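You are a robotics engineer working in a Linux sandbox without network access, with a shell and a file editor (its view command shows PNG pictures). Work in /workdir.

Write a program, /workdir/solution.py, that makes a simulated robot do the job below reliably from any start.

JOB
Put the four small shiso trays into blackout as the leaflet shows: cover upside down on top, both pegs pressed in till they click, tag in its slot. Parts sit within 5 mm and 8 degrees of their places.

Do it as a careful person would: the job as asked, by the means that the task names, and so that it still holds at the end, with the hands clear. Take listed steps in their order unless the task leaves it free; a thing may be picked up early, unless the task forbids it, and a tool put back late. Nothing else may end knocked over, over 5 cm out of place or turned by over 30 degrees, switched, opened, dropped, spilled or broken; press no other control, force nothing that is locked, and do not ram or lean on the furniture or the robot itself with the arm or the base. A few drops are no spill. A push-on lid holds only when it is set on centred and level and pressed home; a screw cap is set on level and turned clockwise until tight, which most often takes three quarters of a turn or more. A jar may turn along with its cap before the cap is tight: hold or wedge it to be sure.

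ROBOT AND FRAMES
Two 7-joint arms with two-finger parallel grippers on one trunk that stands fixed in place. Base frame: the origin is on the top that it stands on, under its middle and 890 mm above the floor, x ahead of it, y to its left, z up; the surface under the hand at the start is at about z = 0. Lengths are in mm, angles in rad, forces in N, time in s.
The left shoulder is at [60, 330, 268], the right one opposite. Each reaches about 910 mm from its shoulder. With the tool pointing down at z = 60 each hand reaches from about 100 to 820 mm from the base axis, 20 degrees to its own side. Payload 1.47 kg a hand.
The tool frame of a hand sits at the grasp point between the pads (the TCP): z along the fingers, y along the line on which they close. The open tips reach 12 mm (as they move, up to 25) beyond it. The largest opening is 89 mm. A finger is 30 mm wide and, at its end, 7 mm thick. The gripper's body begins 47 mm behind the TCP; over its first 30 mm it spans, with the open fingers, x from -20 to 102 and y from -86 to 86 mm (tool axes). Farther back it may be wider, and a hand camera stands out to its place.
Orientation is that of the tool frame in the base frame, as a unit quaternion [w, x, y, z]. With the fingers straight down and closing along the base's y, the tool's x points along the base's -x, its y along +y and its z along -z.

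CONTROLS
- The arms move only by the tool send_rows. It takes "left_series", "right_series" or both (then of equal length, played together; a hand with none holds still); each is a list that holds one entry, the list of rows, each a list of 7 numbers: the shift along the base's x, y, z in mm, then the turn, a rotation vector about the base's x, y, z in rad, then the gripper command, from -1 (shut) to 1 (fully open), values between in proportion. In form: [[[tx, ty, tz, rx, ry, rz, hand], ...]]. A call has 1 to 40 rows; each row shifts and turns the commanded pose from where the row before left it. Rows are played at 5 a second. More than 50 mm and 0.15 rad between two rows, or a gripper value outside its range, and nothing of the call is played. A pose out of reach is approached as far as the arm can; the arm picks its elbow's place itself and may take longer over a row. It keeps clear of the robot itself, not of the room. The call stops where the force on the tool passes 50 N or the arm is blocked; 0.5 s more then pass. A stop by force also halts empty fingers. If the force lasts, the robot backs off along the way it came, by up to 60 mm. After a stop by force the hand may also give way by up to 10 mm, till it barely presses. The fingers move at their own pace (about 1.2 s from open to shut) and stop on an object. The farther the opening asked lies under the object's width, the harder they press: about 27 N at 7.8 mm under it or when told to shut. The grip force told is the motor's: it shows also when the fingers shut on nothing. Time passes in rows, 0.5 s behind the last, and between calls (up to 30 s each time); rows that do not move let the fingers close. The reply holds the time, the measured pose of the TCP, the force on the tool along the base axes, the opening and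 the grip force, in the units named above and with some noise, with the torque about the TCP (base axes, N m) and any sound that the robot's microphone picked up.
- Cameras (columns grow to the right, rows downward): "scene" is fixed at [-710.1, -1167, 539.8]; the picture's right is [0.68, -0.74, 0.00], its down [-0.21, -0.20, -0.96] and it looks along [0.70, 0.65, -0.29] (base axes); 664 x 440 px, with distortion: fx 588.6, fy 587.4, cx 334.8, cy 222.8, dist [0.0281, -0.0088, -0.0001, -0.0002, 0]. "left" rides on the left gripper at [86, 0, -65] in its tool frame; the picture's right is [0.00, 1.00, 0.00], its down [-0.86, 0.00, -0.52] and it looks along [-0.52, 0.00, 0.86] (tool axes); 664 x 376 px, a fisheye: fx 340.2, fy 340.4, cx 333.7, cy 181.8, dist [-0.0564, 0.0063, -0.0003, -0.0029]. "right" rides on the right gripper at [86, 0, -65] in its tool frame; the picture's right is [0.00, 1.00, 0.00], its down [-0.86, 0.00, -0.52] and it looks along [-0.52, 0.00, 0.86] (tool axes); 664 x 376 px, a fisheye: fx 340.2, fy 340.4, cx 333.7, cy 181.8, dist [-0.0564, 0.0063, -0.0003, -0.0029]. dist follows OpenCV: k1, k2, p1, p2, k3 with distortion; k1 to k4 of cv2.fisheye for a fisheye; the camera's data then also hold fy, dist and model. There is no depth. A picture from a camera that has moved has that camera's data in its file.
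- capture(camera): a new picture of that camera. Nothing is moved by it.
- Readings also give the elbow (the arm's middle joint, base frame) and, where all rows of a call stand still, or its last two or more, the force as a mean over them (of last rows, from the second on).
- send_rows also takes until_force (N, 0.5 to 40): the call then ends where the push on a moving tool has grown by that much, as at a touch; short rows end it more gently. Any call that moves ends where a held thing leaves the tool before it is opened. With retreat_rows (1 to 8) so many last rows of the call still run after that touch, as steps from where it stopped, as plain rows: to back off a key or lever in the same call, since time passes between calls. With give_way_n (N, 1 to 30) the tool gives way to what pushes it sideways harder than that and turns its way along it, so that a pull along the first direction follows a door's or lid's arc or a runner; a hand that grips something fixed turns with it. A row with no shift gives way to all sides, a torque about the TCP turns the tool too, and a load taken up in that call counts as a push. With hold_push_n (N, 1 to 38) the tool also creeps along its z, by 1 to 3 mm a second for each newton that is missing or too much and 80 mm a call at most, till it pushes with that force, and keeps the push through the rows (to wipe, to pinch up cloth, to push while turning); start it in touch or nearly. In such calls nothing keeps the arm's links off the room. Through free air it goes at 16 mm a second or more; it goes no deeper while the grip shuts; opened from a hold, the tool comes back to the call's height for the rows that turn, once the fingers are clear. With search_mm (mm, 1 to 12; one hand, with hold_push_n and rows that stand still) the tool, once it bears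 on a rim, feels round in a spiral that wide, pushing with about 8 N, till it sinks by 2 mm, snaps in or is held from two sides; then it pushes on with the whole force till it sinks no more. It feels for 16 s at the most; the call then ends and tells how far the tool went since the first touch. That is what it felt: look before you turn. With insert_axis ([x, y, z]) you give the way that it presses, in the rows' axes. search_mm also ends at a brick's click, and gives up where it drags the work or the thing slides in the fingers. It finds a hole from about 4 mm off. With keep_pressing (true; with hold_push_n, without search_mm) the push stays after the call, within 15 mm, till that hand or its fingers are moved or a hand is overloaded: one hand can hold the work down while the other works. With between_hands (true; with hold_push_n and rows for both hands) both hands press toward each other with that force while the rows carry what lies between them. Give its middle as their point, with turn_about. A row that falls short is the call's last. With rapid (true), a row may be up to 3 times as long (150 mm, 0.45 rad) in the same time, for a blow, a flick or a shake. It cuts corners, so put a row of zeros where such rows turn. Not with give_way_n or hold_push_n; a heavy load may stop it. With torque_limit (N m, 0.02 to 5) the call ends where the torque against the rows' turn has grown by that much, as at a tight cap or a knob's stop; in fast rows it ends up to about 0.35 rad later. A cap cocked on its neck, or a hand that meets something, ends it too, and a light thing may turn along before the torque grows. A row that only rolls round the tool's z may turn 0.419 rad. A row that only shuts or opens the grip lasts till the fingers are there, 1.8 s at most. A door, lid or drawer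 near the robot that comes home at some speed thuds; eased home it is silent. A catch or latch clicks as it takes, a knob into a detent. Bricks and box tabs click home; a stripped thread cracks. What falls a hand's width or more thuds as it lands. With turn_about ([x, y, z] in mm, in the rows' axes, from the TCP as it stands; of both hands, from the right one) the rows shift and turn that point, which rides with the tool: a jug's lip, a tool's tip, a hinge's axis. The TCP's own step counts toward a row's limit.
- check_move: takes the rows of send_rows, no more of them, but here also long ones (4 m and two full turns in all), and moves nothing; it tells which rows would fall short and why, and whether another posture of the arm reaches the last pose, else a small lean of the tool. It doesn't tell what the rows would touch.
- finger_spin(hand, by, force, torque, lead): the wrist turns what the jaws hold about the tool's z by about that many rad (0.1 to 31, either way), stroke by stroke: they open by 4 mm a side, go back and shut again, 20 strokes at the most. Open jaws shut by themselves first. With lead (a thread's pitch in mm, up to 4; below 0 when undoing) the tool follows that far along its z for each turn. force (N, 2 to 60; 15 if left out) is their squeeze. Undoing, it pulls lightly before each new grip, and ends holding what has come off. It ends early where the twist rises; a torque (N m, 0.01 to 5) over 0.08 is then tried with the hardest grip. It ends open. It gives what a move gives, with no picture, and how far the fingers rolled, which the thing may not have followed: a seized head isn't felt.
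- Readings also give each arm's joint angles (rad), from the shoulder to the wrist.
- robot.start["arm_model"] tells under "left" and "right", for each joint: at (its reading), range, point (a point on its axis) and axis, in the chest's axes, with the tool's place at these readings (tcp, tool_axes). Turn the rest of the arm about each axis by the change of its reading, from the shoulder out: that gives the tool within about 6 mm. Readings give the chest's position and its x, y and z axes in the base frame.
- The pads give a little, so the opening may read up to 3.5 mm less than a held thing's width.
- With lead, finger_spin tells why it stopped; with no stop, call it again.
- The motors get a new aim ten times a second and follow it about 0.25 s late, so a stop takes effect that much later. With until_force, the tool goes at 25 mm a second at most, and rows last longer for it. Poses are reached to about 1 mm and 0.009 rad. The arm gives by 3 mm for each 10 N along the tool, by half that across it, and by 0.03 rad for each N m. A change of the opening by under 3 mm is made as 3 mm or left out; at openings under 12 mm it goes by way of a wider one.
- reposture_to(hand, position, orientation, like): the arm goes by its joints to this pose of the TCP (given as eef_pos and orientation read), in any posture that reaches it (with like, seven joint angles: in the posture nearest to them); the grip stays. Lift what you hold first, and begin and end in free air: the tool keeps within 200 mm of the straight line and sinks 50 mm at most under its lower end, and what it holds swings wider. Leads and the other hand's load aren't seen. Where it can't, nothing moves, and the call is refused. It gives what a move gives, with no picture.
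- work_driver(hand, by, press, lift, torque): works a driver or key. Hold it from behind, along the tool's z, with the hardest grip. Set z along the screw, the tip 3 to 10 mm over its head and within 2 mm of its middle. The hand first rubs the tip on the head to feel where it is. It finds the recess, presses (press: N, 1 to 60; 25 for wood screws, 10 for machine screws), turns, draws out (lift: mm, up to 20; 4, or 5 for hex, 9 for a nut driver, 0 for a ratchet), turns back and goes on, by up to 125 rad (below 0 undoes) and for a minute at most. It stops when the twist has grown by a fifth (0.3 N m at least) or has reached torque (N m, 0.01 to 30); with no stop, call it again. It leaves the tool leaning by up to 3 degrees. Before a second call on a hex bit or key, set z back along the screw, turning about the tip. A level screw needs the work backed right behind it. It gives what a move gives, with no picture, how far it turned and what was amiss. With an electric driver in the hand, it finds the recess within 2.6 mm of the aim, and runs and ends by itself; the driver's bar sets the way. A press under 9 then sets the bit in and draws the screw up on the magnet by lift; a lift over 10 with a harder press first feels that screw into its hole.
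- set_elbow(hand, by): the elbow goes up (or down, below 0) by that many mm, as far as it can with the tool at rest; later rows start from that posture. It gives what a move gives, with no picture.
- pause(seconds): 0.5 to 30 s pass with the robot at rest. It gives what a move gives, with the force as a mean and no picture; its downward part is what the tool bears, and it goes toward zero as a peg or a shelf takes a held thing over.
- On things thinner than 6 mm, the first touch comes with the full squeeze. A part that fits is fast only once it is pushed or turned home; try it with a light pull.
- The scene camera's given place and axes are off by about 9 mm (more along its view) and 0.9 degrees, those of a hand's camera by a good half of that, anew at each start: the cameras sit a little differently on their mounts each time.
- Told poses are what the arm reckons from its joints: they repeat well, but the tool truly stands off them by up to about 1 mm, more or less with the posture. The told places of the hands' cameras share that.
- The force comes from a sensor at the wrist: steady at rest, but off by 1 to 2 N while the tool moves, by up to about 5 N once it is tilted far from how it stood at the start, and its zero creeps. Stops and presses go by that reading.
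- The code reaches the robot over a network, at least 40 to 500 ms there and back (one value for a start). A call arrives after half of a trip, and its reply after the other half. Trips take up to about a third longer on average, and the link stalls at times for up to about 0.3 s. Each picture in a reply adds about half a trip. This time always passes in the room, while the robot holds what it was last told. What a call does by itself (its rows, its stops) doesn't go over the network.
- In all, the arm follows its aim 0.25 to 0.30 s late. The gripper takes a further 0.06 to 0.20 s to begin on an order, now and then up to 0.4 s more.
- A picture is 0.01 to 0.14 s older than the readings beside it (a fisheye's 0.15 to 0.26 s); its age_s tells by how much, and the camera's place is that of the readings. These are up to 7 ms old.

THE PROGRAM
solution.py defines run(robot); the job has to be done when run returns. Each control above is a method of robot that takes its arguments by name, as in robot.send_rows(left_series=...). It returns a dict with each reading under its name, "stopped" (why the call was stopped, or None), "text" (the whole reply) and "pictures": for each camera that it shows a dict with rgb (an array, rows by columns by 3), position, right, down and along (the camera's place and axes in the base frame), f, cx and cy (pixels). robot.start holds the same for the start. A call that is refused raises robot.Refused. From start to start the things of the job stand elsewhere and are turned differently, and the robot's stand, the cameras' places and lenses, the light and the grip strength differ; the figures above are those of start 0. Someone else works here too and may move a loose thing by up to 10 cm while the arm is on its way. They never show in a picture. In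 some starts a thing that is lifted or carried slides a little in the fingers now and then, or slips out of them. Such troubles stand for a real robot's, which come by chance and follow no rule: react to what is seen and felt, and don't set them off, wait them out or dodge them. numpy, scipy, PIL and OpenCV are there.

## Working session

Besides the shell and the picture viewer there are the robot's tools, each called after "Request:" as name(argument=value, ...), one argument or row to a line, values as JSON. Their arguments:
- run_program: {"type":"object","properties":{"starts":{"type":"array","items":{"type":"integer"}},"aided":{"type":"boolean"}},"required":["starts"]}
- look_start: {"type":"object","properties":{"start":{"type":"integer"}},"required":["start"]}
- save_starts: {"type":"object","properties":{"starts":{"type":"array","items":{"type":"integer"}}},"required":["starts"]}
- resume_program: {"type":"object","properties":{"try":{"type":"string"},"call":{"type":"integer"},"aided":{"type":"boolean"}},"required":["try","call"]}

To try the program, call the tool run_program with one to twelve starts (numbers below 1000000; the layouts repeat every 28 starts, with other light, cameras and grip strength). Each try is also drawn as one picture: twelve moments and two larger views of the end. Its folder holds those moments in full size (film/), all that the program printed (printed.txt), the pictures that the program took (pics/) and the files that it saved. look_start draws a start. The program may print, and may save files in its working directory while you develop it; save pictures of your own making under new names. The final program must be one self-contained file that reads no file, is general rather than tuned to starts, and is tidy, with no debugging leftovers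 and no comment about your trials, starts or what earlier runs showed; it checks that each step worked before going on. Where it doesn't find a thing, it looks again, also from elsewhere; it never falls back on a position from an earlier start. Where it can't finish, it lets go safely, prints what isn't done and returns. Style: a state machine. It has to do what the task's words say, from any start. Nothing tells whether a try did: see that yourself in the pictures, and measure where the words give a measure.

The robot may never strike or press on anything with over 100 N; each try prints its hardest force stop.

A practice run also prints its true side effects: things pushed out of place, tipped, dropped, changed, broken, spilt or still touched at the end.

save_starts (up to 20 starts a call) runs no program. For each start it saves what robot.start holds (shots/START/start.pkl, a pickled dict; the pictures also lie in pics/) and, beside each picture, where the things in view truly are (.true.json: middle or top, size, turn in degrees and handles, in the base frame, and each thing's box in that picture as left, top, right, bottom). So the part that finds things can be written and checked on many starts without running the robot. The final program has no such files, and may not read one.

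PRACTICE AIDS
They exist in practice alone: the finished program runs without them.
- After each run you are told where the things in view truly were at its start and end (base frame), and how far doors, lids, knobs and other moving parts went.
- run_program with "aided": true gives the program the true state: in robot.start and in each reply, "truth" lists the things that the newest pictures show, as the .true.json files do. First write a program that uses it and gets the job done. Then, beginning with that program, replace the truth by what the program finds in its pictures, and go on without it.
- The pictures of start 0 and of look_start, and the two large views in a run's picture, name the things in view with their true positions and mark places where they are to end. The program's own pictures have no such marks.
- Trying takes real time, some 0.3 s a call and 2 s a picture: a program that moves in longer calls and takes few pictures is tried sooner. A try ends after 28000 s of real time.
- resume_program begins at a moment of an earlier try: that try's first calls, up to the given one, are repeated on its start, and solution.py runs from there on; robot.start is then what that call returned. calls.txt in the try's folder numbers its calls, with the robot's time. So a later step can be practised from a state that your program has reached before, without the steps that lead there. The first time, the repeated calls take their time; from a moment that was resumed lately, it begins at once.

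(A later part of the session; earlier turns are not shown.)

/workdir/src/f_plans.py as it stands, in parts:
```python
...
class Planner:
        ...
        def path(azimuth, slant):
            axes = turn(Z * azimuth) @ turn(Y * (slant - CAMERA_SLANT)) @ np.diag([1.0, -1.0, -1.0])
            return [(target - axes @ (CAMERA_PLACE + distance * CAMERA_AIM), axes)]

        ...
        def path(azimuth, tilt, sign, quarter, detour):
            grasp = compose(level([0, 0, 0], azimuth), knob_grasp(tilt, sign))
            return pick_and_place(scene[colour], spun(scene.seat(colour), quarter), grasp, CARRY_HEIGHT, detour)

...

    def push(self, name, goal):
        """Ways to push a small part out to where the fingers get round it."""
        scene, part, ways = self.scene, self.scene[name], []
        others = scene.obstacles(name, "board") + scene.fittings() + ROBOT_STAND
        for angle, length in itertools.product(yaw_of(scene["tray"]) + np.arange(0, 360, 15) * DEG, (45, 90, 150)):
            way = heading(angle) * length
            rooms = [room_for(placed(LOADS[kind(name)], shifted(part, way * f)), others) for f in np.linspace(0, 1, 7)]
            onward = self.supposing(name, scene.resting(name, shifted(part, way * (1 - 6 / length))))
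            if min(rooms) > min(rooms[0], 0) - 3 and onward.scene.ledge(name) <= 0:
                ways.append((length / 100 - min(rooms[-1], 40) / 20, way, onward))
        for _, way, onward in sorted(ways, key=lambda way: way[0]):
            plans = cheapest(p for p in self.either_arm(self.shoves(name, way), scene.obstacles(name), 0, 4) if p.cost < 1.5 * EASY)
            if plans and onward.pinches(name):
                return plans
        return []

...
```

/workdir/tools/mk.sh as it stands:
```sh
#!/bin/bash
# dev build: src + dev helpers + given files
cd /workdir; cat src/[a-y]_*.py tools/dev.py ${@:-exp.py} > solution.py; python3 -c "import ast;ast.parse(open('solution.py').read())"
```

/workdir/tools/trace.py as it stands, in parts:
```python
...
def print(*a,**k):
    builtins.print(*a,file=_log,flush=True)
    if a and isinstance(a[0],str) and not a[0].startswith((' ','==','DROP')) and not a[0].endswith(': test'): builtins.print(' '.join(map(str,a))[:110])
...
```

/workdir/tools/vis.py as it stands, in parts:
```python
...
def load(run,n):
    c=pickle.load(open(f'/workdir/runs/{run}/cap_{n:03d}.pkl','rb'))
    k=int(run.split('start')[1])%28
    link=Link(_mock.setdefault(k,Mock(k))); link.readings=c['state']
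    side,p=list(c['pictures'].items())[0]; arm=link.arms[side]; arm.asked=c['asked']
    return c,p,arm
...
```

```bash
cd /workdir && sed -i 's/def push(self, name, goal):/def push(self, name, _goal):/' src/f_plans.py && cat src/[a-y]_*.py > solution.py && python3 -c "import solution" && cp solution.py /tmp/final_v2.py && rm -rf __pycache__
```

```text
(no output)
```

Request:
run_program(
  starts=[142,143,144,145,146,147,148,149,150,151,152,153],
)

```text
start 142: the program ran to its end; ended at 896 s after 525 calls; force stops 0; side effects: none; picture: runs/064_start142/film.png
truly, at the start (base frame, mm): square watering tray middle [325.0, -123.0, 28.0], turned -91.0 degrees; small shiso tray middle [342.0, 289.0, 40.0], turned 4.0 degrees; small shiso tray middle [420.0, 111.0, 40.0], turned -1.0 degrees; small shiso tray middle [282.0, 113.0, 40.0], turned 90.0 degrees; small shiso tray middle [501.0, 285.0, 38.0], turned 14.0 degrees; square cover tray middle [369.0, -529.0, 28.0], turned -180.0 degrees; crop tag middle [186.0, 259.0, 37.0], turned -91.0 degrees; rim peg middle [185.0, 174.0, 29.0], turned -91.0 degrees; rim peg middle [148.0, 121.0, 9.0], turned -179.0 degrees; misting bottle trigger middle [269.0, 408.0, 184.0], turned to -0.0 degrees (shut 0.0, open 20.0); blackout leaflet middle [595.0, -150.0, 133.0], turned -90.0 degrees; misting bottle middle [239.0, 413.0, 114.0], turned 170.0 degrees; tray work board middle [318.0, -143.0, 17.0], turned -91.0 degrees
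truly, at the end (base frame, mm): square watering tray middle [324.0, -123.0, 28.0], turned -91.0 degrees; square cover tray middle [333.0, -123.0, 68.0], turned -91.0 degrees; crop tag middle [201.0, -120.0, 51.0], turned 89.0 degrees; rim peg middle [330.0, -257.0, 54.0], turned -154.0 degrees; rim peg middle [335.0, 11.0, 54.0], turned 7.0 degrees; misting bottle trigger middle [269.0, 408.0, 184.0], turned to -0.0 degrees (shut 0.0, open 20.0); misting bottle middle [239.0, 413.0, 114.0], turned 170.0 degrees
truly, parts that move: misting bottle trigger turns from 0 (shut) to 20 (open) degrees: -0 at the start, -0 to -0 on the way, -0 at the end
shift_part: the fingers missed peg 1, 0 mm apart
The blackout set is complete.

start 143: the program ran to its end; ended at 637 s after 408 calls; force stops 0; side effects: none; picture: runs/064_start143/film.png
truly, at the start (base frame, mm): square watering tray middle [331.0, -180.0, 28.0], turned -90.0 degrees; small shiso tray middle [285.0, 215.0, 40.0], turned -76.0 degrees; small shiso tray middle [423.0, 55.0, 40.0], turned 0.0 degrees; small shiso tray middle [285.0, 55.0, 40.0], turned 91.0 degrees; small shiso tray middle [463.0, 320.0, 32.0], turned -106.0 degrees; square cover tray middle [276.0, -580.0, 28.0], turned 89.0 degrees; crop tag middle [187.0, 200.0, 37.0], turned -90.0 degrees; rim peg middle [187.0, 115.0, 29.0], turned -90.0 degrees; rim peg middle [187.0, 55.0, 29.0], turned -90.0 degrees; misting bottle trigger middle [269.0, 358.0, 184.0], turned to -0.0 degrees (shut 0.0, open 20.0); misting bottle middle [239.0, 363.0, 114.0], turned 170.0 degrees; tray work board middle [325.0, -200.0, 17.0], turned -90.0 degrees; blackout leaflet middle [600.0, -198.0, 133.0], turned -89.0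 degrees
truly, at the end (base frame, mm): square watering tray middle [332.0, -176.0, 28.0], turned -90.0 degrees; square cover tray middle [341.0, -175.0, 68.0], turned -90.0 degrees; crop tag middle [209.0, -177.0, 51.0], turned 91.0 degrees; rim peg middle [340.0, -42.0, 54.0], turned -84.0 degrees; rim peg middle [342.0, -309.0, 55.0], turned -179.0 degrees
truly, parts that move: misting bottle trigger turns from 0 (shut) to 20 (open) degrees: -0 at the start, -0 to -0 on the way, -0 at the end
The blackout set is complete.

start 144: the program ran to its end; ended at 836 s after 518 calls; force stops 0; side effects: none; picture: runs/064_start144/film.png
truly, at the start (base frame, mm): square watering tray middle [318.0, -75.0, 28.0], turned 8.0 degrees; small shiso tray middle [350.0, 305.0, 40.0], turned 71.0 degrees; small shiso tray middle [423.0, 155.0, 40.0], turned 0.0 degrees; small shiso tray middle [285.0, 155.0, 40.0], turned 91.0 degrees; small shiso tray middle [503.0, 331.0, 37.0], turned -6.0 degrees; square cover tray middle [307.0, -485.0, 28.0], turned -161.0 degrees; crop tag middle [187.0, 300.0, 37.0], turned -90.0 degrees; rim peg middle [187.0, 215.0, 29.0], turned -90.0 degrees; rim peg middle [187.0, 117.0, 17.0], turned -106.0 degrees; misting bottle trigger middle [269.0, 458.0, 184.0], turned to -0.0 degrees (shut 0.0, open 20.0); misting bottle middle [239.0, 463.0, 114.0], turned 170.0 degrees; blackout leaflet middle [595.0, -100.0, 133.0], turned -90.0 degrees; tray work board middle [325.0, -100.0, 17.0], turned -90.0 degrees
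truly, at the end (base frame, mm): square watering tray middle [318.0, -74.0, 28.0], turned 8.0 degrees; square cover tray middle [316.0, -65.0, 68.0], turned -172.0 degrees; crop tag middle [336.0, -196.0, 51.0], turned 8.0 degrees; rim peg middle [184.0, -85.0, 55.0], turned -2.0 degrees; rim peg middle [449.0, -46.0, 54.0], turned 57.0 degrees; misting bottle trigger middle [269.0, 458.0, 184.0], turned to -0.0 degrees (shut 0.0, open 20.0); misting bottle middle [239.0, 463.0, 114.0], turned 170.0 degrees
truly, parts that move: misting bottle trigger turns from 0 (shut) to 20 (open) degrees: -0 at the start, -0 to -0 on the way, -0 at the end
seat_pot: the fingers missed blue, 0 mm apart
The blackout set is complete.

start 145: the program ran to its end; ended at 1263 s after 648 calls; force stops 0; side effects: none; picture: runs/064_start145/film.png
truly, at the start (base frame, mm): square watering tray middle [324.0, -210.0, 28.0], turned 86.0 degrees; small shiso tray middle [285.0, 195.0, 40.0], turned -91.0 degrees; small shiso tray middle [471.0, 101.0, 40.0], turned 161.0 degrees; small shiso tray middle [295.0, 38.0, 40.0], turned -176.0 degrees; small shiso tray middle [578.0, 274.0, 32.0], turned 165.0 degrees; square cover tray middle [313.0, -570.0, 28.0], turned 92.0 degrees; crop tag middle [187.0, 200.0, 37.0], turned -90.0 degrees; rim peg middle [187.0, 115.0, 29.0], turned -90.0 degrees; rim peg middle [208.0, 53.0, 17.0], turned 169.0 degrees; misting bottle trigger middle [269.0, 358.0, 184.0], turned to -0.0 degrees (shut 0.0, open 20.0); misting bottle middle [239.0, 363.0, 114.0], turned 170.0 degrees; blackout leaflet middle [602.0, -206.0, 133.0], turned -89.0 degrees; tray work board middle [325.0, -200.0, 17.0], turned -90.0 degrees
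truly, at the end (base frame, mm): square watering tray middle [324.0, -210.0, 28.0], turned 86.0 degrees; square cover tray middle [315.0, -209.0, 68.0], turned -94.0 degrees; crop tag middle [447.0, -218.0, 51.0], turned 86.0 degrees; rim peg middle [307.0, -343.0, 54.0], turned -92.0 degrees; rim peg middle [324.0, -75.0, 54.0], turned 43.0 degrees
truly, parts that move: misting bottle trigger turns from 0 (shut) to 20 (open) degrees: -0 at the start, -0 to -0 on the way, -0 at the end
seat_pot: stopped in row 5 (left hand): the held thing left the tool; the commanded pose is now the measured one
lay_cover: stopped in row 9 (right hand): the held thing left the tool; the commanded pose is now the measured one
peg_to_tray: stopped in row 4 (right hand): the held thing left the tool; the commanded pose is now the measured one
insert_tag: stopped (right hand): the held thing left the tool; the commanded pose is now the measured one
The blackout set is complete.

start 146: the program ran to its end; ended at 1227 s after 687 calls; force stops 0; side effects: none; picture: runs/064_start146/film.png
truly, at the start (base frame, mm): square watering tray middle [291.0, -102.0, 28.0], turned -165.0 degrees; small shiso tray middle [285.0, 295.0, 40.0], turned -91.0 degrees; small shiso tray middle [467.0, 177.0, 40.0], turned 1.0 degrees; small shiso tray middle [285.0, 155.0, 40.0], turned 91.0 degrees; small shiso tray middle [472.0, 336.0, 40.0], turned 60.0 degrees; square cover tray middle [320.0, -503.0, 28.0], turned -150.0 degrees; crop tag middle [187.0, 300.0, 37.0], turned -90.0 degrees; rim peg middle [187.0, 215.0, 29.0], turned -90.0 degrees; rim peg middle [178.0, 115.0, 17.0], turned 157.0 degrees; misting bottle trigger middle [269.0, 458.0, 184.0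], turned to -0.0 degrees (shut 0.0, open 20.0); misting bottle middle [239.0, 463.0, 114.0], turned 170.0 degrees; blackout leaflet middle [595.0, -100.0, 133.0], turned -90.0 degrees; tray work board middle [325.0, -100.0, 17.0], turned -90.0 degrees
truly, at the end (base frame, mm): square watering tray middle [291.0, -101.0, 28.0], turned -165.0 degrees; square cover tray middle [293.0, -109.0, 68.0], turned 15.0 degrees; crop tag middle [260.0, 17.0, 51.0], turned 15.0 degrees; rim peg middle [164.0, -144.0, 55.0], turned -171.0 degrees; rim peg middle [423.0, -74.0, 54.0], turned 45.0 degrees; misting bottle trigger middle [269.0, 458.0, 184.0], turned to -0.0 degrees (shut 0.0, open 20.0); misting bottle middle [239.0, 463.0, 114.0], turned 170.0 degrees
truly, parts that move: misting bottle trigger turns from 0 (shut) to 20 (open) degrees: -0 at the start, -0 to -0 on the way, -0 at the end
seat_pot: stopped in row 4 (left hand): the held thing left the tool; the commanded pose is now the measured one
seat_pot: stopped in row 6 (left hand): the held thing left the tool; the commanded pose is now the measured one
lay_cover: stopped in row 4 (right hand): the held thing left the tool; the commanded pose is now the measured one
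lay_cover: stopped in row 7 (right hand): the held thing left the tool; the commanded pose is now the measured one
lay_cover: the right hand fell short of its aim
recover: stopped in row 4 (right hand): the held thing left the tool; the commanded pose is now the measured one
it found no way there; nothing moved
The blackout set is complete.

start 147: the program ran to its end; ended at 776 s after 435 calls; force stops 0; side effects: none; picture: runs/064_start147/film.png
truly, at the start (base frame, mm): square watering tray middle [261.0, 65.0, 28.0], turned -166.0 degrees; small shiso tray middle [290.0, 517.0, 40.0], turned -100.0 degrees; small shiso tray middle [417.0, 348.0, 40.0], turned -1.0 degrees; small shiso tray middle [279.0, 351.0, 40.0], turned 90.0 degrees; small shiso tray middle [474.0, 543.0, 40.0], turned -31.0 degrees; square cover tray middle [287.0, -300.0, 28.0], turned -97.0 degrees; crop tag middle [184.0, 498.0, 37.0], turned -91.0 degrees; rim peg middle [182.0, 413.0, 29.0], turned -91.0 degrees; rim peg middle [192.0, 254.0, 17.0], turned 109.0 degrees; misting bottle trigger middle [269.0, 658.0, 184.0], turned to -0.0 degrees (shut 0.0, open 20.0); misting bottle middle [239.0, 663.0, 114.0], turned 170.0 degrees; blackout leaflet middle [595.0, 100.0, 133.0], turned -90.0 degrees; tray work board middle [313.0, 95.0, 17.0], turned -91.0 degrees
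truly, at the end (base frame, mm): square watering tray middle [262.0, 64.0, 28.0], turned -166.0 degrees; square cover tray middle [264.0, 56.0, 68.0], turned -166.0 degrees; crop tag middle [233.0, 183.0, 51.0], turned -166.0 degrees; rim peg middle [134.0, 24.0, 55.0], turned 159.0 degrees; rim peg middle [394.0, 88.0, 54.0], turned 20.0 degrees; misting bottle trigger middle [269.0, 658.0, 184.0], turned to -0.0 degrees (shut 0.0, open 20.0); misting bottle middle [239.0, 663.0, 114.0], turned 170.0 degrees
truly, parts that move: misting bottle trigger turns from 0 (shut) to 20 (open) degrees: -0 at the start, -0 to -0 on the way, -0 at the end
The blackout set is complete.

start 148: the program ran to its end; ended at 1050 s after 573 calls; force stops 0; side effects: none; picture: runs/064_start148/film.png
truly, at the start (base frame, mm): square watering tray middle [324.0, -214.0, 28.0], turned -90.0 degrees; small shiso tray middle [314.0, 197.0, 40.0], turned -88.0 degrees; small shiso tray middle [415.0, 21.0, 40.0], turned 0.0 degrees; small shiso tray middle [277.0, 21.0, 40.0], turned 91.0 degrees; small shiso tray middle [467.0, 221.0, 40.0], turned 92.0 degrees; square cover tray middle [318.0, -603.0, 28.0], turned -75.0 degrees; crop tag middle [179.0, 166.0, 37.0], turned -90.0 degrees; rim peg middle [208.0, 42.0, 17.0], turned -177.0 degrees; rim peg middle [191.0, -12.0, 17.0], turned -62.0 degrees; misting bottle trigger middle [269.0, 358.0, 184.0], turned to -0.0 degrees (shut 0.0, open 20.0); blackout leaflet middle [597.0, -290.0, 133.0], turned -89.0 degrees; misting bottle middle [239.0, 363.0, 114.0], turned 170.0 degrees; tray work board middle [318.0, -234.0, 17.0], turned -90.0 degrees
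truly, at the end (base frame, mm): square watering tray middle [325.0, -215.0, 28.0], turned -90.0 degrees; square cover tray middle [334.0, -215.0, 68.0], turned 90.0 degrees; crop tag middle [202.0, -216.0, 51.0], turned 90.0 degrees; rim peg middle [333.0, -81.0, 55.0], turned 101.0 degrees; rim peg middle [334.0, -349.0, 54.0], turned -77.0 degrees
truly, parts that move: misting bottle trigger turns from 0 (shut) to 20 (open) degrees: -0 at the start, -0 to -0 on the way, -0 at the end
seat_pot: stopped in row 6 (left hand): the held thing left the tool; the commanded pose is now the measured one
lay_cover: stopped in row 11 (right hand): the held thing left the tool; the commanded pose is now the measured one
insert_tag: stopped in row 3 (right hand): the held thing left the tool; the commanded pose is now the measured one
The blackout set is complete.

start 149: the program ran to its end; ended at 876 s after 457 calls; force stops 0; side effects: none; picture: runs/064_start149/film.png
truly, at the start (base frame, mm): square watering tray middle [331.0, -180.0, 28.0], turned -90.0 degrees; small shiso tray middle [285.0, 195.0, 40.0], turned -91.0 degrees; small shiso tray middle [423.0, 55.0, 40.0], turned 0.0 degrees; small shiso tray middle [285.0, 55.0, 40.0], turned 91.0 degrees; small shiso tray middle [545.0, 220.0, 32.0], turned 85.0 degrees; square cover tray middle [259.0, -502.0, 28.0], turned -179.0 degrees; crop tag middle [187.0, 200.0, 37.0], turned -90.0 degrees; rim peg middle [187.0, 55.0, 29.0], turned 15.0 degrees; rim peg middle [170.0, -84.0, 17.0], turned -179.0 degrees; blackout leaflet middle [595.0, -200.0, 133.0], turned -90.0 degrees; misting bottle trigger middle [269.0, 358.0, 184.0], turned to -0.0 degrees (shut 0.0, open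 20.0); tray work board middle [325.0, -200.0, 17.0], turned -90.0 degrees; misting bottle middle [239.0, 363.0, 114.0], turned 170.0 degrees
truly, at the end (base frame, mm): square watering tray middle [333.0, -179.0, 28.0], turned -90.0 degrees; square cover tray middle [342.0, -179.0, 68.0], turned -90.0 degrees; crop tag middle [210.0, -179.0, 51.0], turned 90.0 degrees; rim peg middle [341.0, -313.0, 54.0], turned -47.0 degrees; rim peg middle [342.0, -45.0, 54.0], turned 86.0 degrees
truly, parts that move: misting bottle trigger turns from 0 (shut) to 20 (open) degrees: -0 at the start, -0 to -0 on the way, -0 at the end
The blackout set is complete.

start 150: the program ran to its end; ended at 909 s after 518 calls; force stops 0; side effects: none; picture: runs/064_start150/film.png
truly, at the start (base frame, mm): square watering tray middle [331.0, -180.0, 28.0], turned -90.0 degrees; small shiso tray middle [285.0, 195.0, 40.0], turned -91.0 degrees; small shiso tray middle [423.0, 55.0, 40.0], turned 0.0 degrees; small shiso tray middle [262.0, 68.0, 40.0], turned 176.0 degrees; small shiso tray middle [427.0, 268.0, 39.0], turned -85.0 degrees; square cover tray middle [379.0, -572.0, 28.0], turned 179.0 degrees; crop tag middle [187.0, 200.0, 37.0], turned -90.0 degrees; rim peg middle [176.0, 2.0, 17.0], turned 95.0 degrees; rim peg middle [171.0, -142.0, 17.0], turned -128.0 degrees; misting bottle trigger middle [269.0, 358.0, 184.0], turned to -0.0 degrees (shut 0.0, open 20.0); blackout leaflet middle [595.0, -200.0, 133.0], turned -90.0 degrees; tray work board middle [325.0, -200.0, 17.0], turned -90.0 degrees; misting bottle middle [239.0, 363.0, 114.0], turned 170.0 degrees
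truly, at the end (base frame, mm): square watering tray middle [332.0, -180.0, 28.0], turned -90.0 degrees; square cover tray middle [342.0, -180.0, 68.0], turned 90.0 degrees; crop tag middle [210.0, -180.0, 51.0], turned -90.0 degrees; rim peg middle [341.0, -314.0, 55.0], turned -79.0 degrees; rim peg middle [341.0, -46.0, 54.0], turned 99.0 degrees
truly, parts that move: misting bottle trigger turns from 0 (shut) to 20 (open) degrees: -0 at the start, -0 to -0 on the way, -0 at the end
seat_pot: the fingers missed orange, 0 mm apart
The blackout set is complete.

start 151: the program ran to its end; ended at 726 s after 422 calls; force stops 0; side effects: none; picture: runs/064_start151/film.png
truly, at the start (base frame, mm): square watering tray middle [331.0, -180.0, 28.0], turned -90.0 degrees; small shiso tray middle [285.0, 195.0, 40.0], turned -91.0 degrees; small shiso tray middle [423.0, 55.0, 40.0], turned 0.0 degrees; small shiso tray middle [285.0, 55.0, 40.0], turned 91.0 degrees; small shiso tray middle [422.0, 270.0, 38.0], turned 14.0 degrees; square cover tray middle [298.0, -580.0, 28.0], turned -70.0 degrees; crop tag middle [187.0, 200.0, 37.0], turned -90.0 degrees; rim peg middle [187.0, 115.0, 29.0], turned -90.0 degrees; rim peg middle [187.0, 55.0, 29.0], turned -90.0 degrees; misting bottle trigger middle [269.0, 358.0, 184.0], turned to -0.0 degrees (shut 0.0, open 20.0); tray work board middle [325.0, -200.0, 17.0], turned -90.0 degrees; misting bottle middle [239.0, 363.0, 114.0], turned 170.0 degrees; blackout leaflet middle [604.0, -219.0, 133.0], turned -90.0 degrees
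truly, at the end (base frame, mm): square watering tray middle [331.0, -180.0, 28.0], turned -90.0 degrees; small shiso tray middle [394.0, -125.0, 46.0], turned -89.0 degrees; small shiso tray middle [286.0, -125.0, 46.0], turned 0.0 degrees; small shiso tray middle [395.0, -235.0, 46.0], turned 90.0 degrees; small shiso tray middle [285.0, -235.0, 46.0], turned 0.0 degrees; square cover tray middle [339.0, -180.0, 68.0], turned 90.0 degrees; crop tag middle [208.0, -179.0, 51.0], turned 90.0 degrees; rim peg middle [339.0, -314.0, 54.0], turned -177.0 degrees; rim peg middle [339.0, -46.0, 54.0], turned -94.0 degrees
truly, parts that move: misting bottle trigger turns from 0 (shut) to 20 (open) degrees: -0 at the start, -0 to -0 on the way, -0 at the end
The blackout set is complete.

start 152: the program ran to its end; ended at 754 s after 480 calls; force stops 0; side effects: none; picture: runs/064_start152/film.png
truly, at the start (base frame, mm): square watering tray middle [246.0, -120.0, 28.0], turned -175.0 degrees; small shiso tray middle [281.0, 271.0, 40.0], turned -92.0 degrees; small shiso tray middle [416.0, 128.0, 40.0], turned -1.0 degrees; small shiso tray middle [278.0, 131.0, 40.0], turned 90.0 degrees; small shiso tray middle [476.0, 282.0, 40.0], turned 121.0 degrees; square cover tray middle [290.0, -515.0, 28.0], turned 70.0 degrees; crop tag middle [184.0, 278.0, 37.0], turned -91.0 degrees; rim peg middle [182.0, 193.0, 29.0], turned -91.0 degrees; rim peg middle [189.0, 83.0, 17.0], turned 155.0 degrees; misting bottle trigger middle [269.0, 458.0, 184.0], turned to -0.0 degrees (shut 0.0, open 20.0); misting bottle middle [239.0, 463.0, 114.0], turned 170.0 degrees; blackout leaflet middle [602.0, -87.0, 133.0], turned -91.0 degrees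; tray work board middle [312.0, -125.0, 17.0], turned -91.0 degrees
truly, at the end (base frame, mm): square watering tray middle [247.0, -120.0, 28.0], turned -175.0 degrees; square cover tray middle [249.0, -129.0, 68.0], turned 5.0 degrees; crop tag middle [236.0, 2.0, 51.0], turned 5.0 degrees; rim peg middle [115.0, -141.0, 54.0], turned -178.0 degrees; rim peg middle [382.0, -116.0, 54.0], turned 31.0 degrees; misting bottle trigger middle [269.0, 458.0, 184.0], turned to -0.0 degrees (shut 0.0, open 20.0); misting bottle middle [239.0, 463.0, 114.0], turned 170.0 degrees
truly, parts that move: misting bottle trigger turns from 0 (shut) to 20 (open) degrees: -0 at the start, -0 to -0 on the way, -0 at the end
The blackout set is complete.

start 153: the program ran to its end; ended at 1476 s after 726 calls; force stops 0; side effects: none; picture: runs/064_start153/film.png
truly, at the start (base frame, mm): square watering tray middle [292.0, -189.0, 28.0], turned 9.0 degrees; small shiso tray middle [285.0, 195.0, 40.0], turned -91.0 degrees; small shiso tray middle [423.0, 55.0, 40.0], turned 0.0 degrees; small shiso tray middle [285.0, 55.0, 40.0], turned 91.0 degrees; small shiso tray middle [475.0, 245.0, 40.0], turned -166.0 degrees; square cover tray middle [342.0, -604.0, 28.0], turned 15.0 degrees; crop tag middle [187.0, 200.0, 37.0], turned -90.0 degrees; rim peg middle [187.0, 115.0, 29.0], turned -90.0 degrees; rim peg middle [186.0, -4.0, 17.0], turned -171.0 degrees; blackout leaflet middle [595.0, -200.0, 133.0], turned -90.0 degrees; misting bottle trigger middle [269.0, 358.0, 184.0], turned to -0.0 degrees (shut 0.0, open 20.0); tray work board middle [325.0, -200.0, 17.0], turned -90.0 degrees; misting bottle middle [239.0, 363.0,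 114.0], turned 170.0 degrees
truly, at the end (base frame, mm): square watering tray middle [315.0, -182.0, 28.0], turned 8.0 degrees; small shiso tray middle [357.0, -114.0, 47.0], turned 98.0 degrees; small shiso tray middle [376.0, -221.0, 46.0], turned -172.0 degrees; square cover tray middle [298.0, -176.0, 68.0], turned -169.0 degrees; crop tag middle [187.0, 200.0, 37.0], turned -85.0 degrees; rim peg middle [165.0, -201.0, 54.0], turned 4.0 degrees; rim peg middle [507.0, -146.0, 9.0], turned -30.0 degrees; blackout leaflet middle [608.0, -204.0, 133.0], turned -93.0 degrees; tray work board middle [325.0, -200.0, 17.0], turned -90.0 degrees
truly, parts that move: misting bottle trigger turns from 0 (shut) to 20 (open) degrees: -0 at the start, -0 to -0 on the way, -0 at the end
seat_pot: stopped in row 6 (left hand): the held thing left the tool; the commanded pose is now the measured one
lay_cover: the left hand fell short of its aim
lay_cover: stopped in row 29 (left hand): the held thing left the tool; the commanded pose is now the measured one
no free route for the left arm
place_peg: no way to take peg 1
place_peg: no way to take peg 1
place_peg: no way to take peg 1
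place_peg: no way to take peg 1
place_peg: no way to take peg 1
place_peg: no way to take peg 1
Not done: peg 1, tag
```

View /workdir/runs/064_start153/film.png

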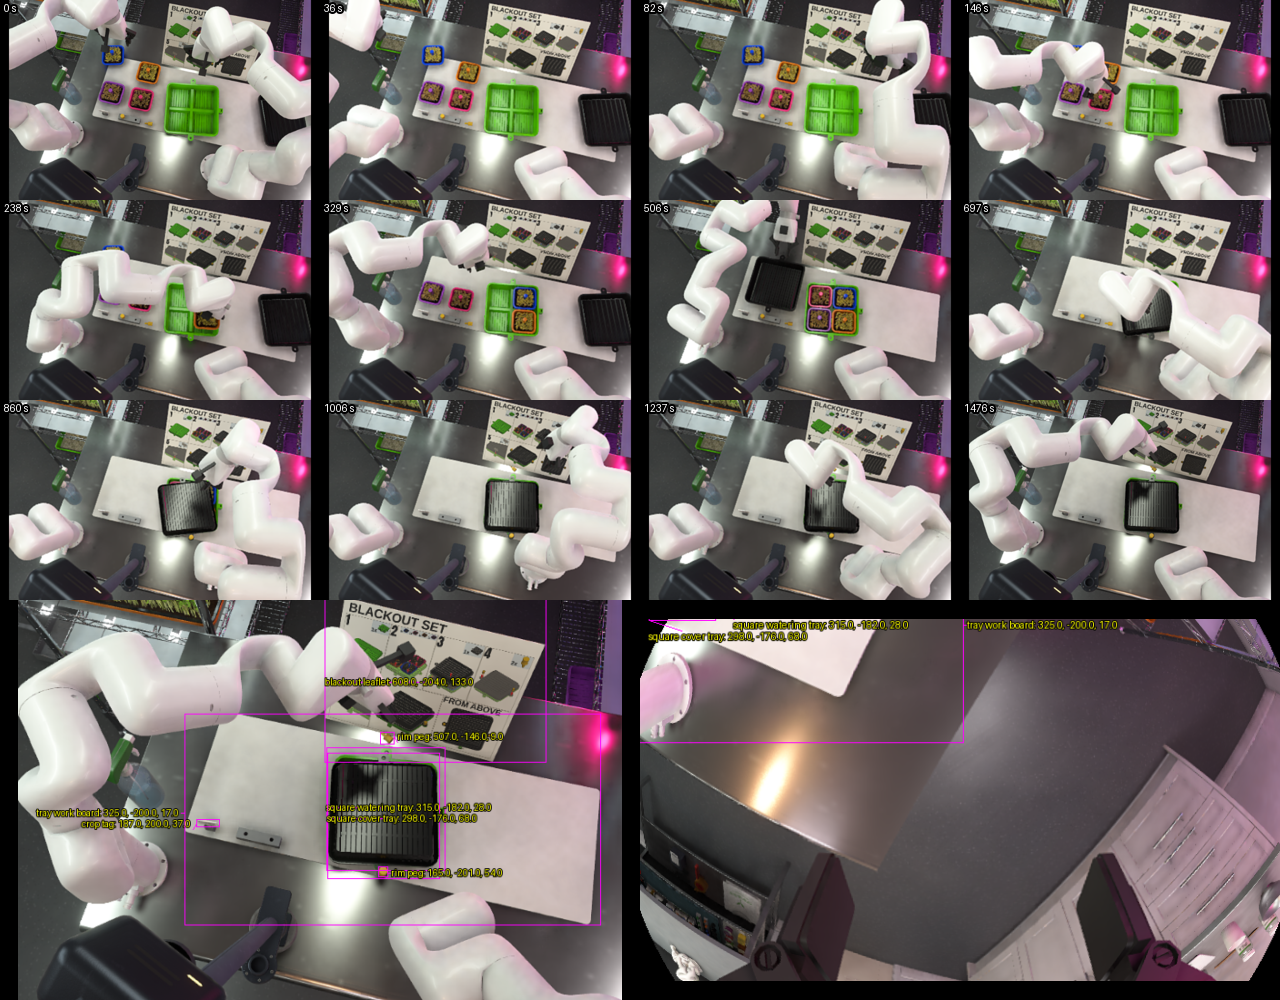

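```bash
cd /workdir; ls runs/064_start153 runs/064_start153/film; ls runs/064_start153/pics | head -200 | grep png | tr '\n' ' '; cat runs/064_start153/printed.txt; awk '{printf "%s:%s:%s ", $1,$2,substr($4,1,4)}' runs/064_start153/calls.txt | cut -c1-200; grep -c "" runs/064_start153/calls.txt; grep -h "fell short" runs/*/printed.txt | sort | uniq -c; grep -l "fell short" runs/*/printed.txt
```

```text
runs/064_start153:
calls.txt
film
film.png
pics
printed.txt
solution.py

runs/064_start153/film:
00_0s.png
01_36s.png
02_82s.png
03_146s.png
04_238s.png
05_329s.png
06_506s.png
07_697s.png
08_860s.png
09_1006s.png
10_1237s.png
11_1476s.png
000_left.png 000_right.png 000_scene.png 014_left.png 020_left.png 028_left.png 038_left.png 045_left.png 058_right.png 065_right.png 074_right.png 080_right.png 094_left.png 101_left.png 106_left.png 117_right.png 123_right.png 131_right.png 144_left.png 156_left.png 164_left.png 169_left.png 186_left.png 192_left.png 200_left.png 208_left.png 215_left.png 226_left.png 234_left.png 239_left.png 248_left.png 255_left.png 263_left.png 274_right.png 295_right.png 309_left.png 341_right.png 352_left.png 374_left.png 380_left.png 393_right.png 400_right.png 408_right.png 419_left.png 432_left.png 445_left.png 457_left.png 464_left.png 477_right.png 495_right.png 501_right.png 508_right.png 524_right.png 554_right.png 564_left.png 568_left.png 579_right.png 585_right.png 592_right.png 600_right.png 605_right.png 618_left.png 623_left.png 631_left.png 639_left.png 645_left.png 653_right.png 658_right.png 664_right.png 672_right.png 680_right.png 685_right.png 692_right.png 700_right.png 706_right.png 712_right.png 719_right.png 725_right.png 731_right.png 737_right.png 744_right.png 750_right.png 757_right.png 762_right.png 768_right.png 774_right.png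 786_left.png seat_pot: stopped in row 6 (left hand): the held thing left the tool; the commanded pose is now the measured one
lay_cover: the left hand fell short of its aim
lay_cover: stopped in row 29 (left hand): the held thing left the tool; the commanded pose is now the measured one
no free route for the left arm
place_peg: no way to take peg 1
place_peg: no way to take peg 1
place_peg: no way to take peg 1
place_peg: no way to take peg 1
place_peg: no way to take peg 1
place_peg: no way to take peg 1
Not done: peg 1, tag
1:1.7:send 2:3.6:send 3:5.3:repo 4:7.2:repo 5:9.6:repo 6:11.9:repo 7:14.2:repo 8:16.6:repo 9:18.0:send 10:19.3:paus 11:19.6:capt 12:20.8:repo 13:22.5:repo 14:24.0:send 15:25.2:paus 16:25.5:capt 17:26.
726
      3     raise Unreachable(f"the {self.side} hand fell short by {miss[0]:.0f} mm")
      1 <run_path>.Unreachable: the right hand fell short by 15 mm
      1 <run_path>.Unreachable: the right hand fell short by 31 mm
      1 <run_path>.Unreachable: the right hand fell short by 34 mm
      1 lay_cover: the left hand fell short of its aim
      1 lay_cover: the right hand fell short of its aim
      1 press_peg: Unreachable: the right hand fell short of its aim
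      4 shift_part: the right hand fell short of its aim
runs/015_start3/printed.txt
runs/022_start3/printed.txt
runs/023_start3/printed.txt
runs/033_start4/printed.txt
runs/049_start97/printed.txt
runs/049_start99/printed.txt
runs/064_start146/printed.txt
runs/064_start153/printed.txt
```

```bash
cd /workdir && tools/mk.sh tools/trace.py tools/trace_eyes.py
```

```text
(no output)
```

Request:
run_program(
  starts=[153,146],
  aided=true,
)

```text
start 153: the program ran to its end; ended at 3071 s after 1567 calls; force stops 0; side effects: none; picture: runs/065_start153/film.png
truly, at the start (base frame, mm): square watering tray middle [292.0, -189.0, 28.0], turned 9.0 degrees; small shiso tray middle [285.0, 195.0, 40.0], turned -91.0 degrees; small shiso tray middle [423.0, 55.0, 40.0], turned 0.0 degrees; small shiso tray middle [285.0, 55.0, 40.0], turned 91.0 degrees; small shiso tray middle [475.0, 245.0, 40.0], turned -166.0 degrees; square cover tray middle [342.0, -604.0, 28.0], turned 15.0 degrees; crop tag middle [187.0, 200.0, 37.0], turned -90.0 degrees; rim peg middle [187.0, 115.0, 29.0], turned -90.0 degrees; rim peg middle [186.0, -4.0, 17.0], turned -171.0 degrees; blackout leaflet middle [595.0, -200.0, 133.0], turned -90.0 degrees; misting bottle trigger middle [269.0, 358.0, 184.0], turned to -0.0 degrees (shut 0.0, open 20.0); tray work board middle [325.0, -200.0, 17.0], turned -90.0 degrees; misting bottle middle [239.0, 363.0, 114.0], turned 170.0 degrees
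truly, at the end (base frame, mm): square watering tray middle [294.0, -189.0, 28.0], turned 9.0 degrees; square cover tray middle [292.0, -180.0, 68.0], turned -171.0 degrees; crop tag middle [306.0, -298.0, 66.0], turned -169.0 degrees; rim peg middle [160.0, -201.0, 54.0], turned 7.0 degrees; rim peg middle [425.0, -160.0, 54.0], turned 78.0 degrees; blackout leaflet middle [595.0, -200.0, 133.0], turned -90.0 degrees; tray work board middle [325.0, -200.0, 17.0], turned -90.0 degrees; misting bottle trigger middle [269.0, 358.0, 184.0], turned to -0.0 degrees (shut 0.0, open 20.0)
truly, parts that move: misting bottle trigger turns from 0 (shut) to 20 (open) degrees: -0 at the start, -0 to -0 on the way, -0 at the end
insert_tag: stopped (right hand): the held thing left the tool; the commanded pose is now the measured one
insert_tag: something is not where it was
insert_tag: something is not where it was
insert_tag: something is not where it was
insert_tag: something is not where it was
insert_tag: something is not where it was
insert_tag: something is not where it was
shift_part: something is not where it was
insert_tag: something is not where it was
Not done: tag

start 146: the program ran to its end; ended at 871 s after 506 calls; force stops 0; side effects: none; picture: runs/065_start146/film.png
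truly, at the start (base frame, mm): square watering tray middle [291.0, -102.0, 28.0], turned -165.0 degrees; small shiso tray middle [285.0, 295.0, 40.0], turned -91.0 degrees; small shiso tray middle [467.0, 177.0, 40.0], turned 1.0 degrees; small shiso tray middle [285.0, 155.0, 40.0], turned 91.0 degrees; small shiso tray middle [472.0, 336.0, 40.0], turned 60.0 degrees; square cover tray middle [320.0, -503.0, 28.0], turned -150.0 degrees; crop tag middle [187.0, 300.0, 37.0], turned -90.0 degrees; rim peg middle [187.0, 215.0, 29.0], turned -90.0 degrees; rim peg middle [178.0, 115.0, 17.0], turned 157.0 degrees; misting bottle trigger middle [269.0, 458.0, 184.0], turned to -0.0 degrees (shut 0.0, open 20.0); misting bottle middle [239.0, 463.0, 114.0], turned 170.0 degrees; blackout leaflet middle [595.0, -100.0, 133.0], turned -90.0 degrees; tray work board middle [325.0, -100.0, 17.0], turned -90.0 degrees
truly, at the end (base frame, mm): square watering tray middle [298.0, -100.0, 28.0], turned -165.0 degrees; square cover tray middle [300.0, -109.0, 68.0], turned 15.0 degrees; crop tag middle [267.0, 18.0, 51.0], turned 16.0 degrees; rim peg middle [171.0, -144.0, 54.0], turned 38.0 degrees; rim peg middle [430.0, -74.0, 54.0], turned 50.0 degrees; misting bottle trigger middle [269.0, 458.0, 184.0], turned to -0.0 degrees (shut 0.0, open 20.0); misting bottle middle [239.0, 463.0, 114.0], turned 170.0 degrees
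truly, parts that move: misting bottle trigger turns from 0 (shut) to 20 (open) degrees: -0 at the start, -0 to -0 on the way, -0 at the end
seat_pot: something is not where it was
The blackout set is complete.
```

```bash
cd /workdir; grep -v GLIDE runs/065_start153/log.txt | grep -n "" | awk '/insert_tag/{f=1} f' | head -60 | cut -c1-190; grep -c "" runs/065_start153/log.txt; ls runs/065_start153/cap_* | wc -l
```

```text
186:== insert_tag tag 803.0
187:   plan right 0.2 tilt 0 args [[0.0, 0.0, 62.21], 3.14, 0.0]
188:   see 49  board [326.0, -200.6, 8.0] yaw 0 tilt 0 moved 1.1
189:   see 49  tag [187.3, 199.3, 12.0] yaw 0 tilt 0 ERR [0.3, -0.7, -0.0] ttilt 0 moved 0.7
190:      send_rows right 6 816.7 [187.0, 199.4, 98.9] F [0.7, 0.3, 0.4] w 14.1 []
191:      send_rows right 5 820.6 [188.3, 200.2, 74.9] F [0.3, 0.2, 0.4] w 14.1 []
192:      send_rows right 10 824.5 [187.9, 199.3, 87.3] F [0.5, 0.3, 0.2] w 2.9 []
193:      reposture_to right  833.7 [311.5, -309.8, 152.6] F [0.7, 0.3, 0.3] w 0.0 ['stopped (right hand): the held thing left the tool; the commanded pose is now the measured one']
194:insert_tag: stopped (right hand): the held thing left the tool; the commanded pose is now the measured one
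195:== recover tag 833.7
196:== find_again tag 838.1
197:   plan right 0.3 tilt 25 args [1.57, 0.0]
198:   plan right 0.3 tilt 20 args [0.79, 0.79]
199:   plan left 0.8 tilt 20 args [2.6, 0.79]
200:   plan right 0.3 tilt 20 args [5.81, 0.79]
201:   plan right 0.2 tilt 20 args [7.63, 0.79]
202:   plan right 0.3 tilt 20 args [10.84, 0.79]
203:   plan left 0.5 tilt 25 args [4.71, 0.0]
204:   plan left 0.2 tilt 25 args [4.36, 0.0]
205:   plan left 0.7 tilt 25 args [2.79, 0.0]
206:   plan left 0.6 tilt 25 args [4.71, 0.0]
207:   plan left 0.3 tilt 25 args [-0.7, 0.0]
208:   plan right 0.4 tilt 25 args [-1.57, 0.0]
209:   plan right 0.1 tilt 25 args [-1.57, 0.0]
210:   plan right 0.6 tilt 25 args [-0.7, 0.0]
211:   plan right 0.3 tilt 25 args [-1.57, 0.0]
212:   plan right 0.6 tilt 25 args [2.44, 0.0]
213:   found 65 True 0.78 92 tag [313.4, -337.2, 83.6] yaw -84 tilt 82 ERR [1.2, -15.2, 21.3] ttilt 35
214:== place_tag tag 1034.0
215:== insert_tag tag 1034.0
216:   plan right 0.8 tilt 48 args [[24.22, 0.0, 48.01], 0.0, 0.0]
217:   see 66  board [324.8, -200.8, 8.0] yaw -0 tilt 0 moved 1.2
218:   see 66 MISSED tag [313.4, -337.2, 83.6] yaw -84 tilt 82 ERR [1.2, -15.2, 21.3] ttilt 35 moved 0.0
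219:   slow 4.6
220:insert_tag: something is not where it was
221:== find_again tag 1074.5
222:   plan right 0.2 tilt 25 args [4.71, 0.0]
223:   plan right 0.3 tilt 20 args [0.09, 0.79]
224:   plan left 1.2 tilt 5 args [2.6, 0.52]
225:   plan right 0.3 tilt 20 args [5.46, 0.79]
226:   plan right 0.2 tilt 20 args [7.63, 0.79]
227:   plan right 0.3 tilt 20 args [10.84, 0.79]
228:   plan left 0.5 tilt 25 args [4.71, 0.0]
229:   plan left 0.3 tilt 25 args [4.71, 0.0]
230:   plan left 0.7 tilt 25 args [2.79, 0.0]
231:   plan left 0.6 tilt 25 args [4.71, 0.0]
232:   plan left 0.2 tilt 25 args [-0.7, 0.0]
233:   plan right 0.5 tilt 25 args [-1.57, 0.0]
234:   plan right 0.2 tilt 25 args [-1.92, 0.0]
235:   plan right 0.6 tilt 25 args [-0.7, 0.0]
236:   plan right 0.3 tilt 25 args [-1.57, 0.0]
237:   plan right 0.6 tilt 25 args [2.44, 0.0]
238:   found 82 True 0.82 92 tag [314.3, -335.7, 79.1] yaw -49 tilt 74 ERR [1.3, -14.8, 20.2] ttilt 35
239:== place_tag tag 1289.6
240:== insert_tag tag 1289.6
241:   plan right 0.5 tilt 29 args [[25.85, 0.0, 42.94], 0.0, 0.0]
242:   see 83  board [324.9, -200.4, 8.0] yaw 0 tilt 0 moved 0.4
243:   see 83 MISSED tag [314.3, -335.7, 79.1] yaw -49 tilt 74 ERR [1.3, -14.8, 20.2] ttilt 35 moved 0.0
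244:   slow 4.1
245:insert_tag: something is not where it was
1247
201
```

View /workdir/runs/065_start153/film.png

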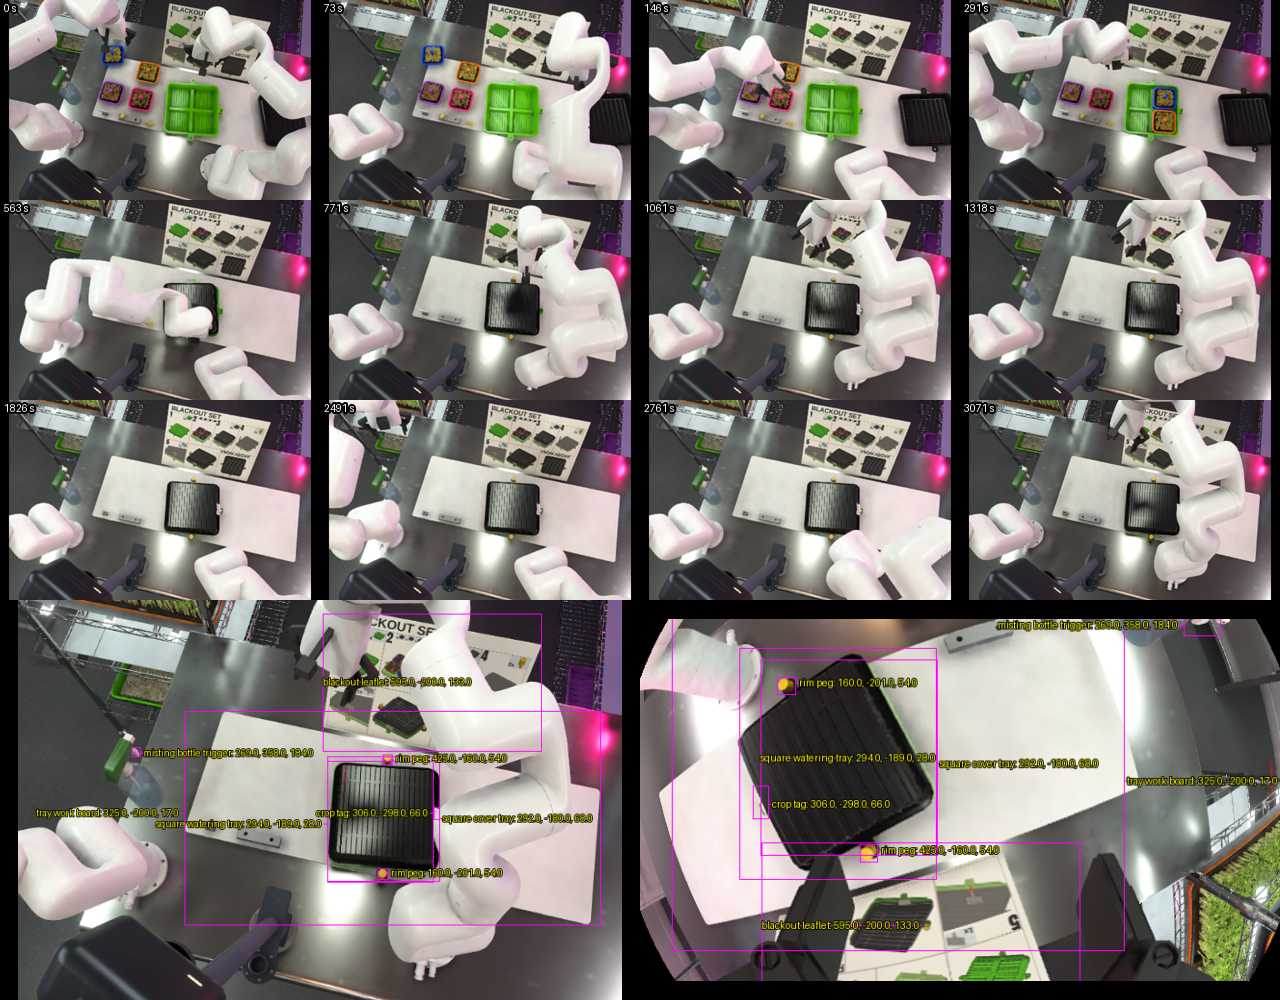

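```bash
cd /workdir && python3 - <<'EOF'
import cv2,glob,numpy as np,json,os
L=[l.split() for l in open('runs/064_start153/calls.txt')]
caps=[l for l in L if l[3]=='capture']
pics=sorted(p for p in glob.glob('runs/064_start153/pics/*.png') if '000_' not in p)
print(len(caps),len(pics))
ims=[]
for c,p in list(zip(caps,pics))[34:58]:
    im=cv2.resize(cv2.imread(p),None,fx=0.6,fy=0.6,interpolation=cv2.INTER_AREA); cv2.putText(im,f'{os.path.basename(p)[:-4]} c{c[0]} {c[1]}s',(5,15),0,0.5,(0,255,255),1); ims.append(im)
cv2.imwrite('view/a.png',np.vstack([np.hstack(ims[i:i+4]) for i in range(0,24,4)]))
print(' '.join(f"{l[0]}:{l[1]}{l[3][0]}" for l in L[280:440]))
print(json.load(open(pics[36][:-4]+'.json')).keys())
EOF
```

```text
84 84
281:536.3s 282:538.3s 283:540.5s 284:545.9s 285:547.7s 286:549.6s 287:551.2r 288:552.8r 289:554.2r 290:556.5r 291:558.1r 292:560.4r 293:562.6r 294:564.1r 295:565.5s 296:566.8p 297:567.1c 298:571.1r 299:573.4r 300:574.8r 301:576.5r 302:577.9r 303:580.2r 304:581.6r 305:583.1r 306:585.3s 307:586.7p 308:587.0c 309:589.7s 310:592.4s 311:593.9s 312:595.3s 313:597.3s 314:599.3s 315:607.4s 316:611.2s 317:612.4s 318:613.8s 319:620.3s 320:622.3s 321:624.1s 322:626.2r 323:628.4s 324:630.0r 325:631.4r 326:632.9r 327:634.2p 328:634.5c 329:637.1r 330:638.6r 331:640.0r 332:641.5s 333:642.8p 334:643.0c 335:647.6r 336:650.1r 337:651.8r 338:653.5r 339:656.0r 340:657.6r 341:659.1r 342:660.8r 343:662.4r 344:663.9r 345:665.2p 346:665.5c 347:675.3r 348:677.5r 349:679.7r 350:681.9r 351:683.4s 352:684.7p 353:685.0c 354:691.8r 355:693.4r 356:695.0r 357:696.6r 358:698.0s 359:699.4p 360:699.7c 361:706.4r 362:708.3r 363:710.2r 364:712.1r 365:714.3s 366:715.9r 367:717.4r 368:719.1r 369:720.5s 370:721.8p 371:722.1c 372:723.7s 373:726.4s 374:728.4s 375:730.5s 376:732.3s 377:734.3s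 378:736.1r 379:737.9r 380:739.8r 381:741.5s 382:742.7p 383:743.0c 384:745.6s 385:747.5s 386:748.9s 387:750.3s 388:752.3s 389:754.0s 390:755.4s 391:756.8s 392:759.2s 393:761.3s 394:763.1s 395:764.4p 396:764.7c 397:766.8r 398:768.8s 399:770.3r 400:771.7s 401:773.5s 402:775.0s 403:778.9s 404:780.3s 405:782.1s 406:783.4p 407:783.7c 408:785.3r 409:788.0s 410:789.3r 411:790.7r 412:792.1s 413:793.4p 414:793.7c 415:797.3r 416:799.1r 417:800.8r 418:803.2s 419:805.5r 420:807.1r 421:808.8r 422:811.1r 423:812.6r 424:814.0s 425:815.3p 426:815.6c 427:817.3s 428:820.2s 429:821.6s 430:823.7s 431:825.7s 432:827.5s 433:829.5s 434:830.9r 435:833.0r 436:834.4r 437:836.5r 438:838.7s 439:840.5s 440:843.0s
dict_keys(['position', 'right', 'down', 'along', 'f', 'cx', 'cy', 'fy', 'dist', 'model', 'age_s'])
```

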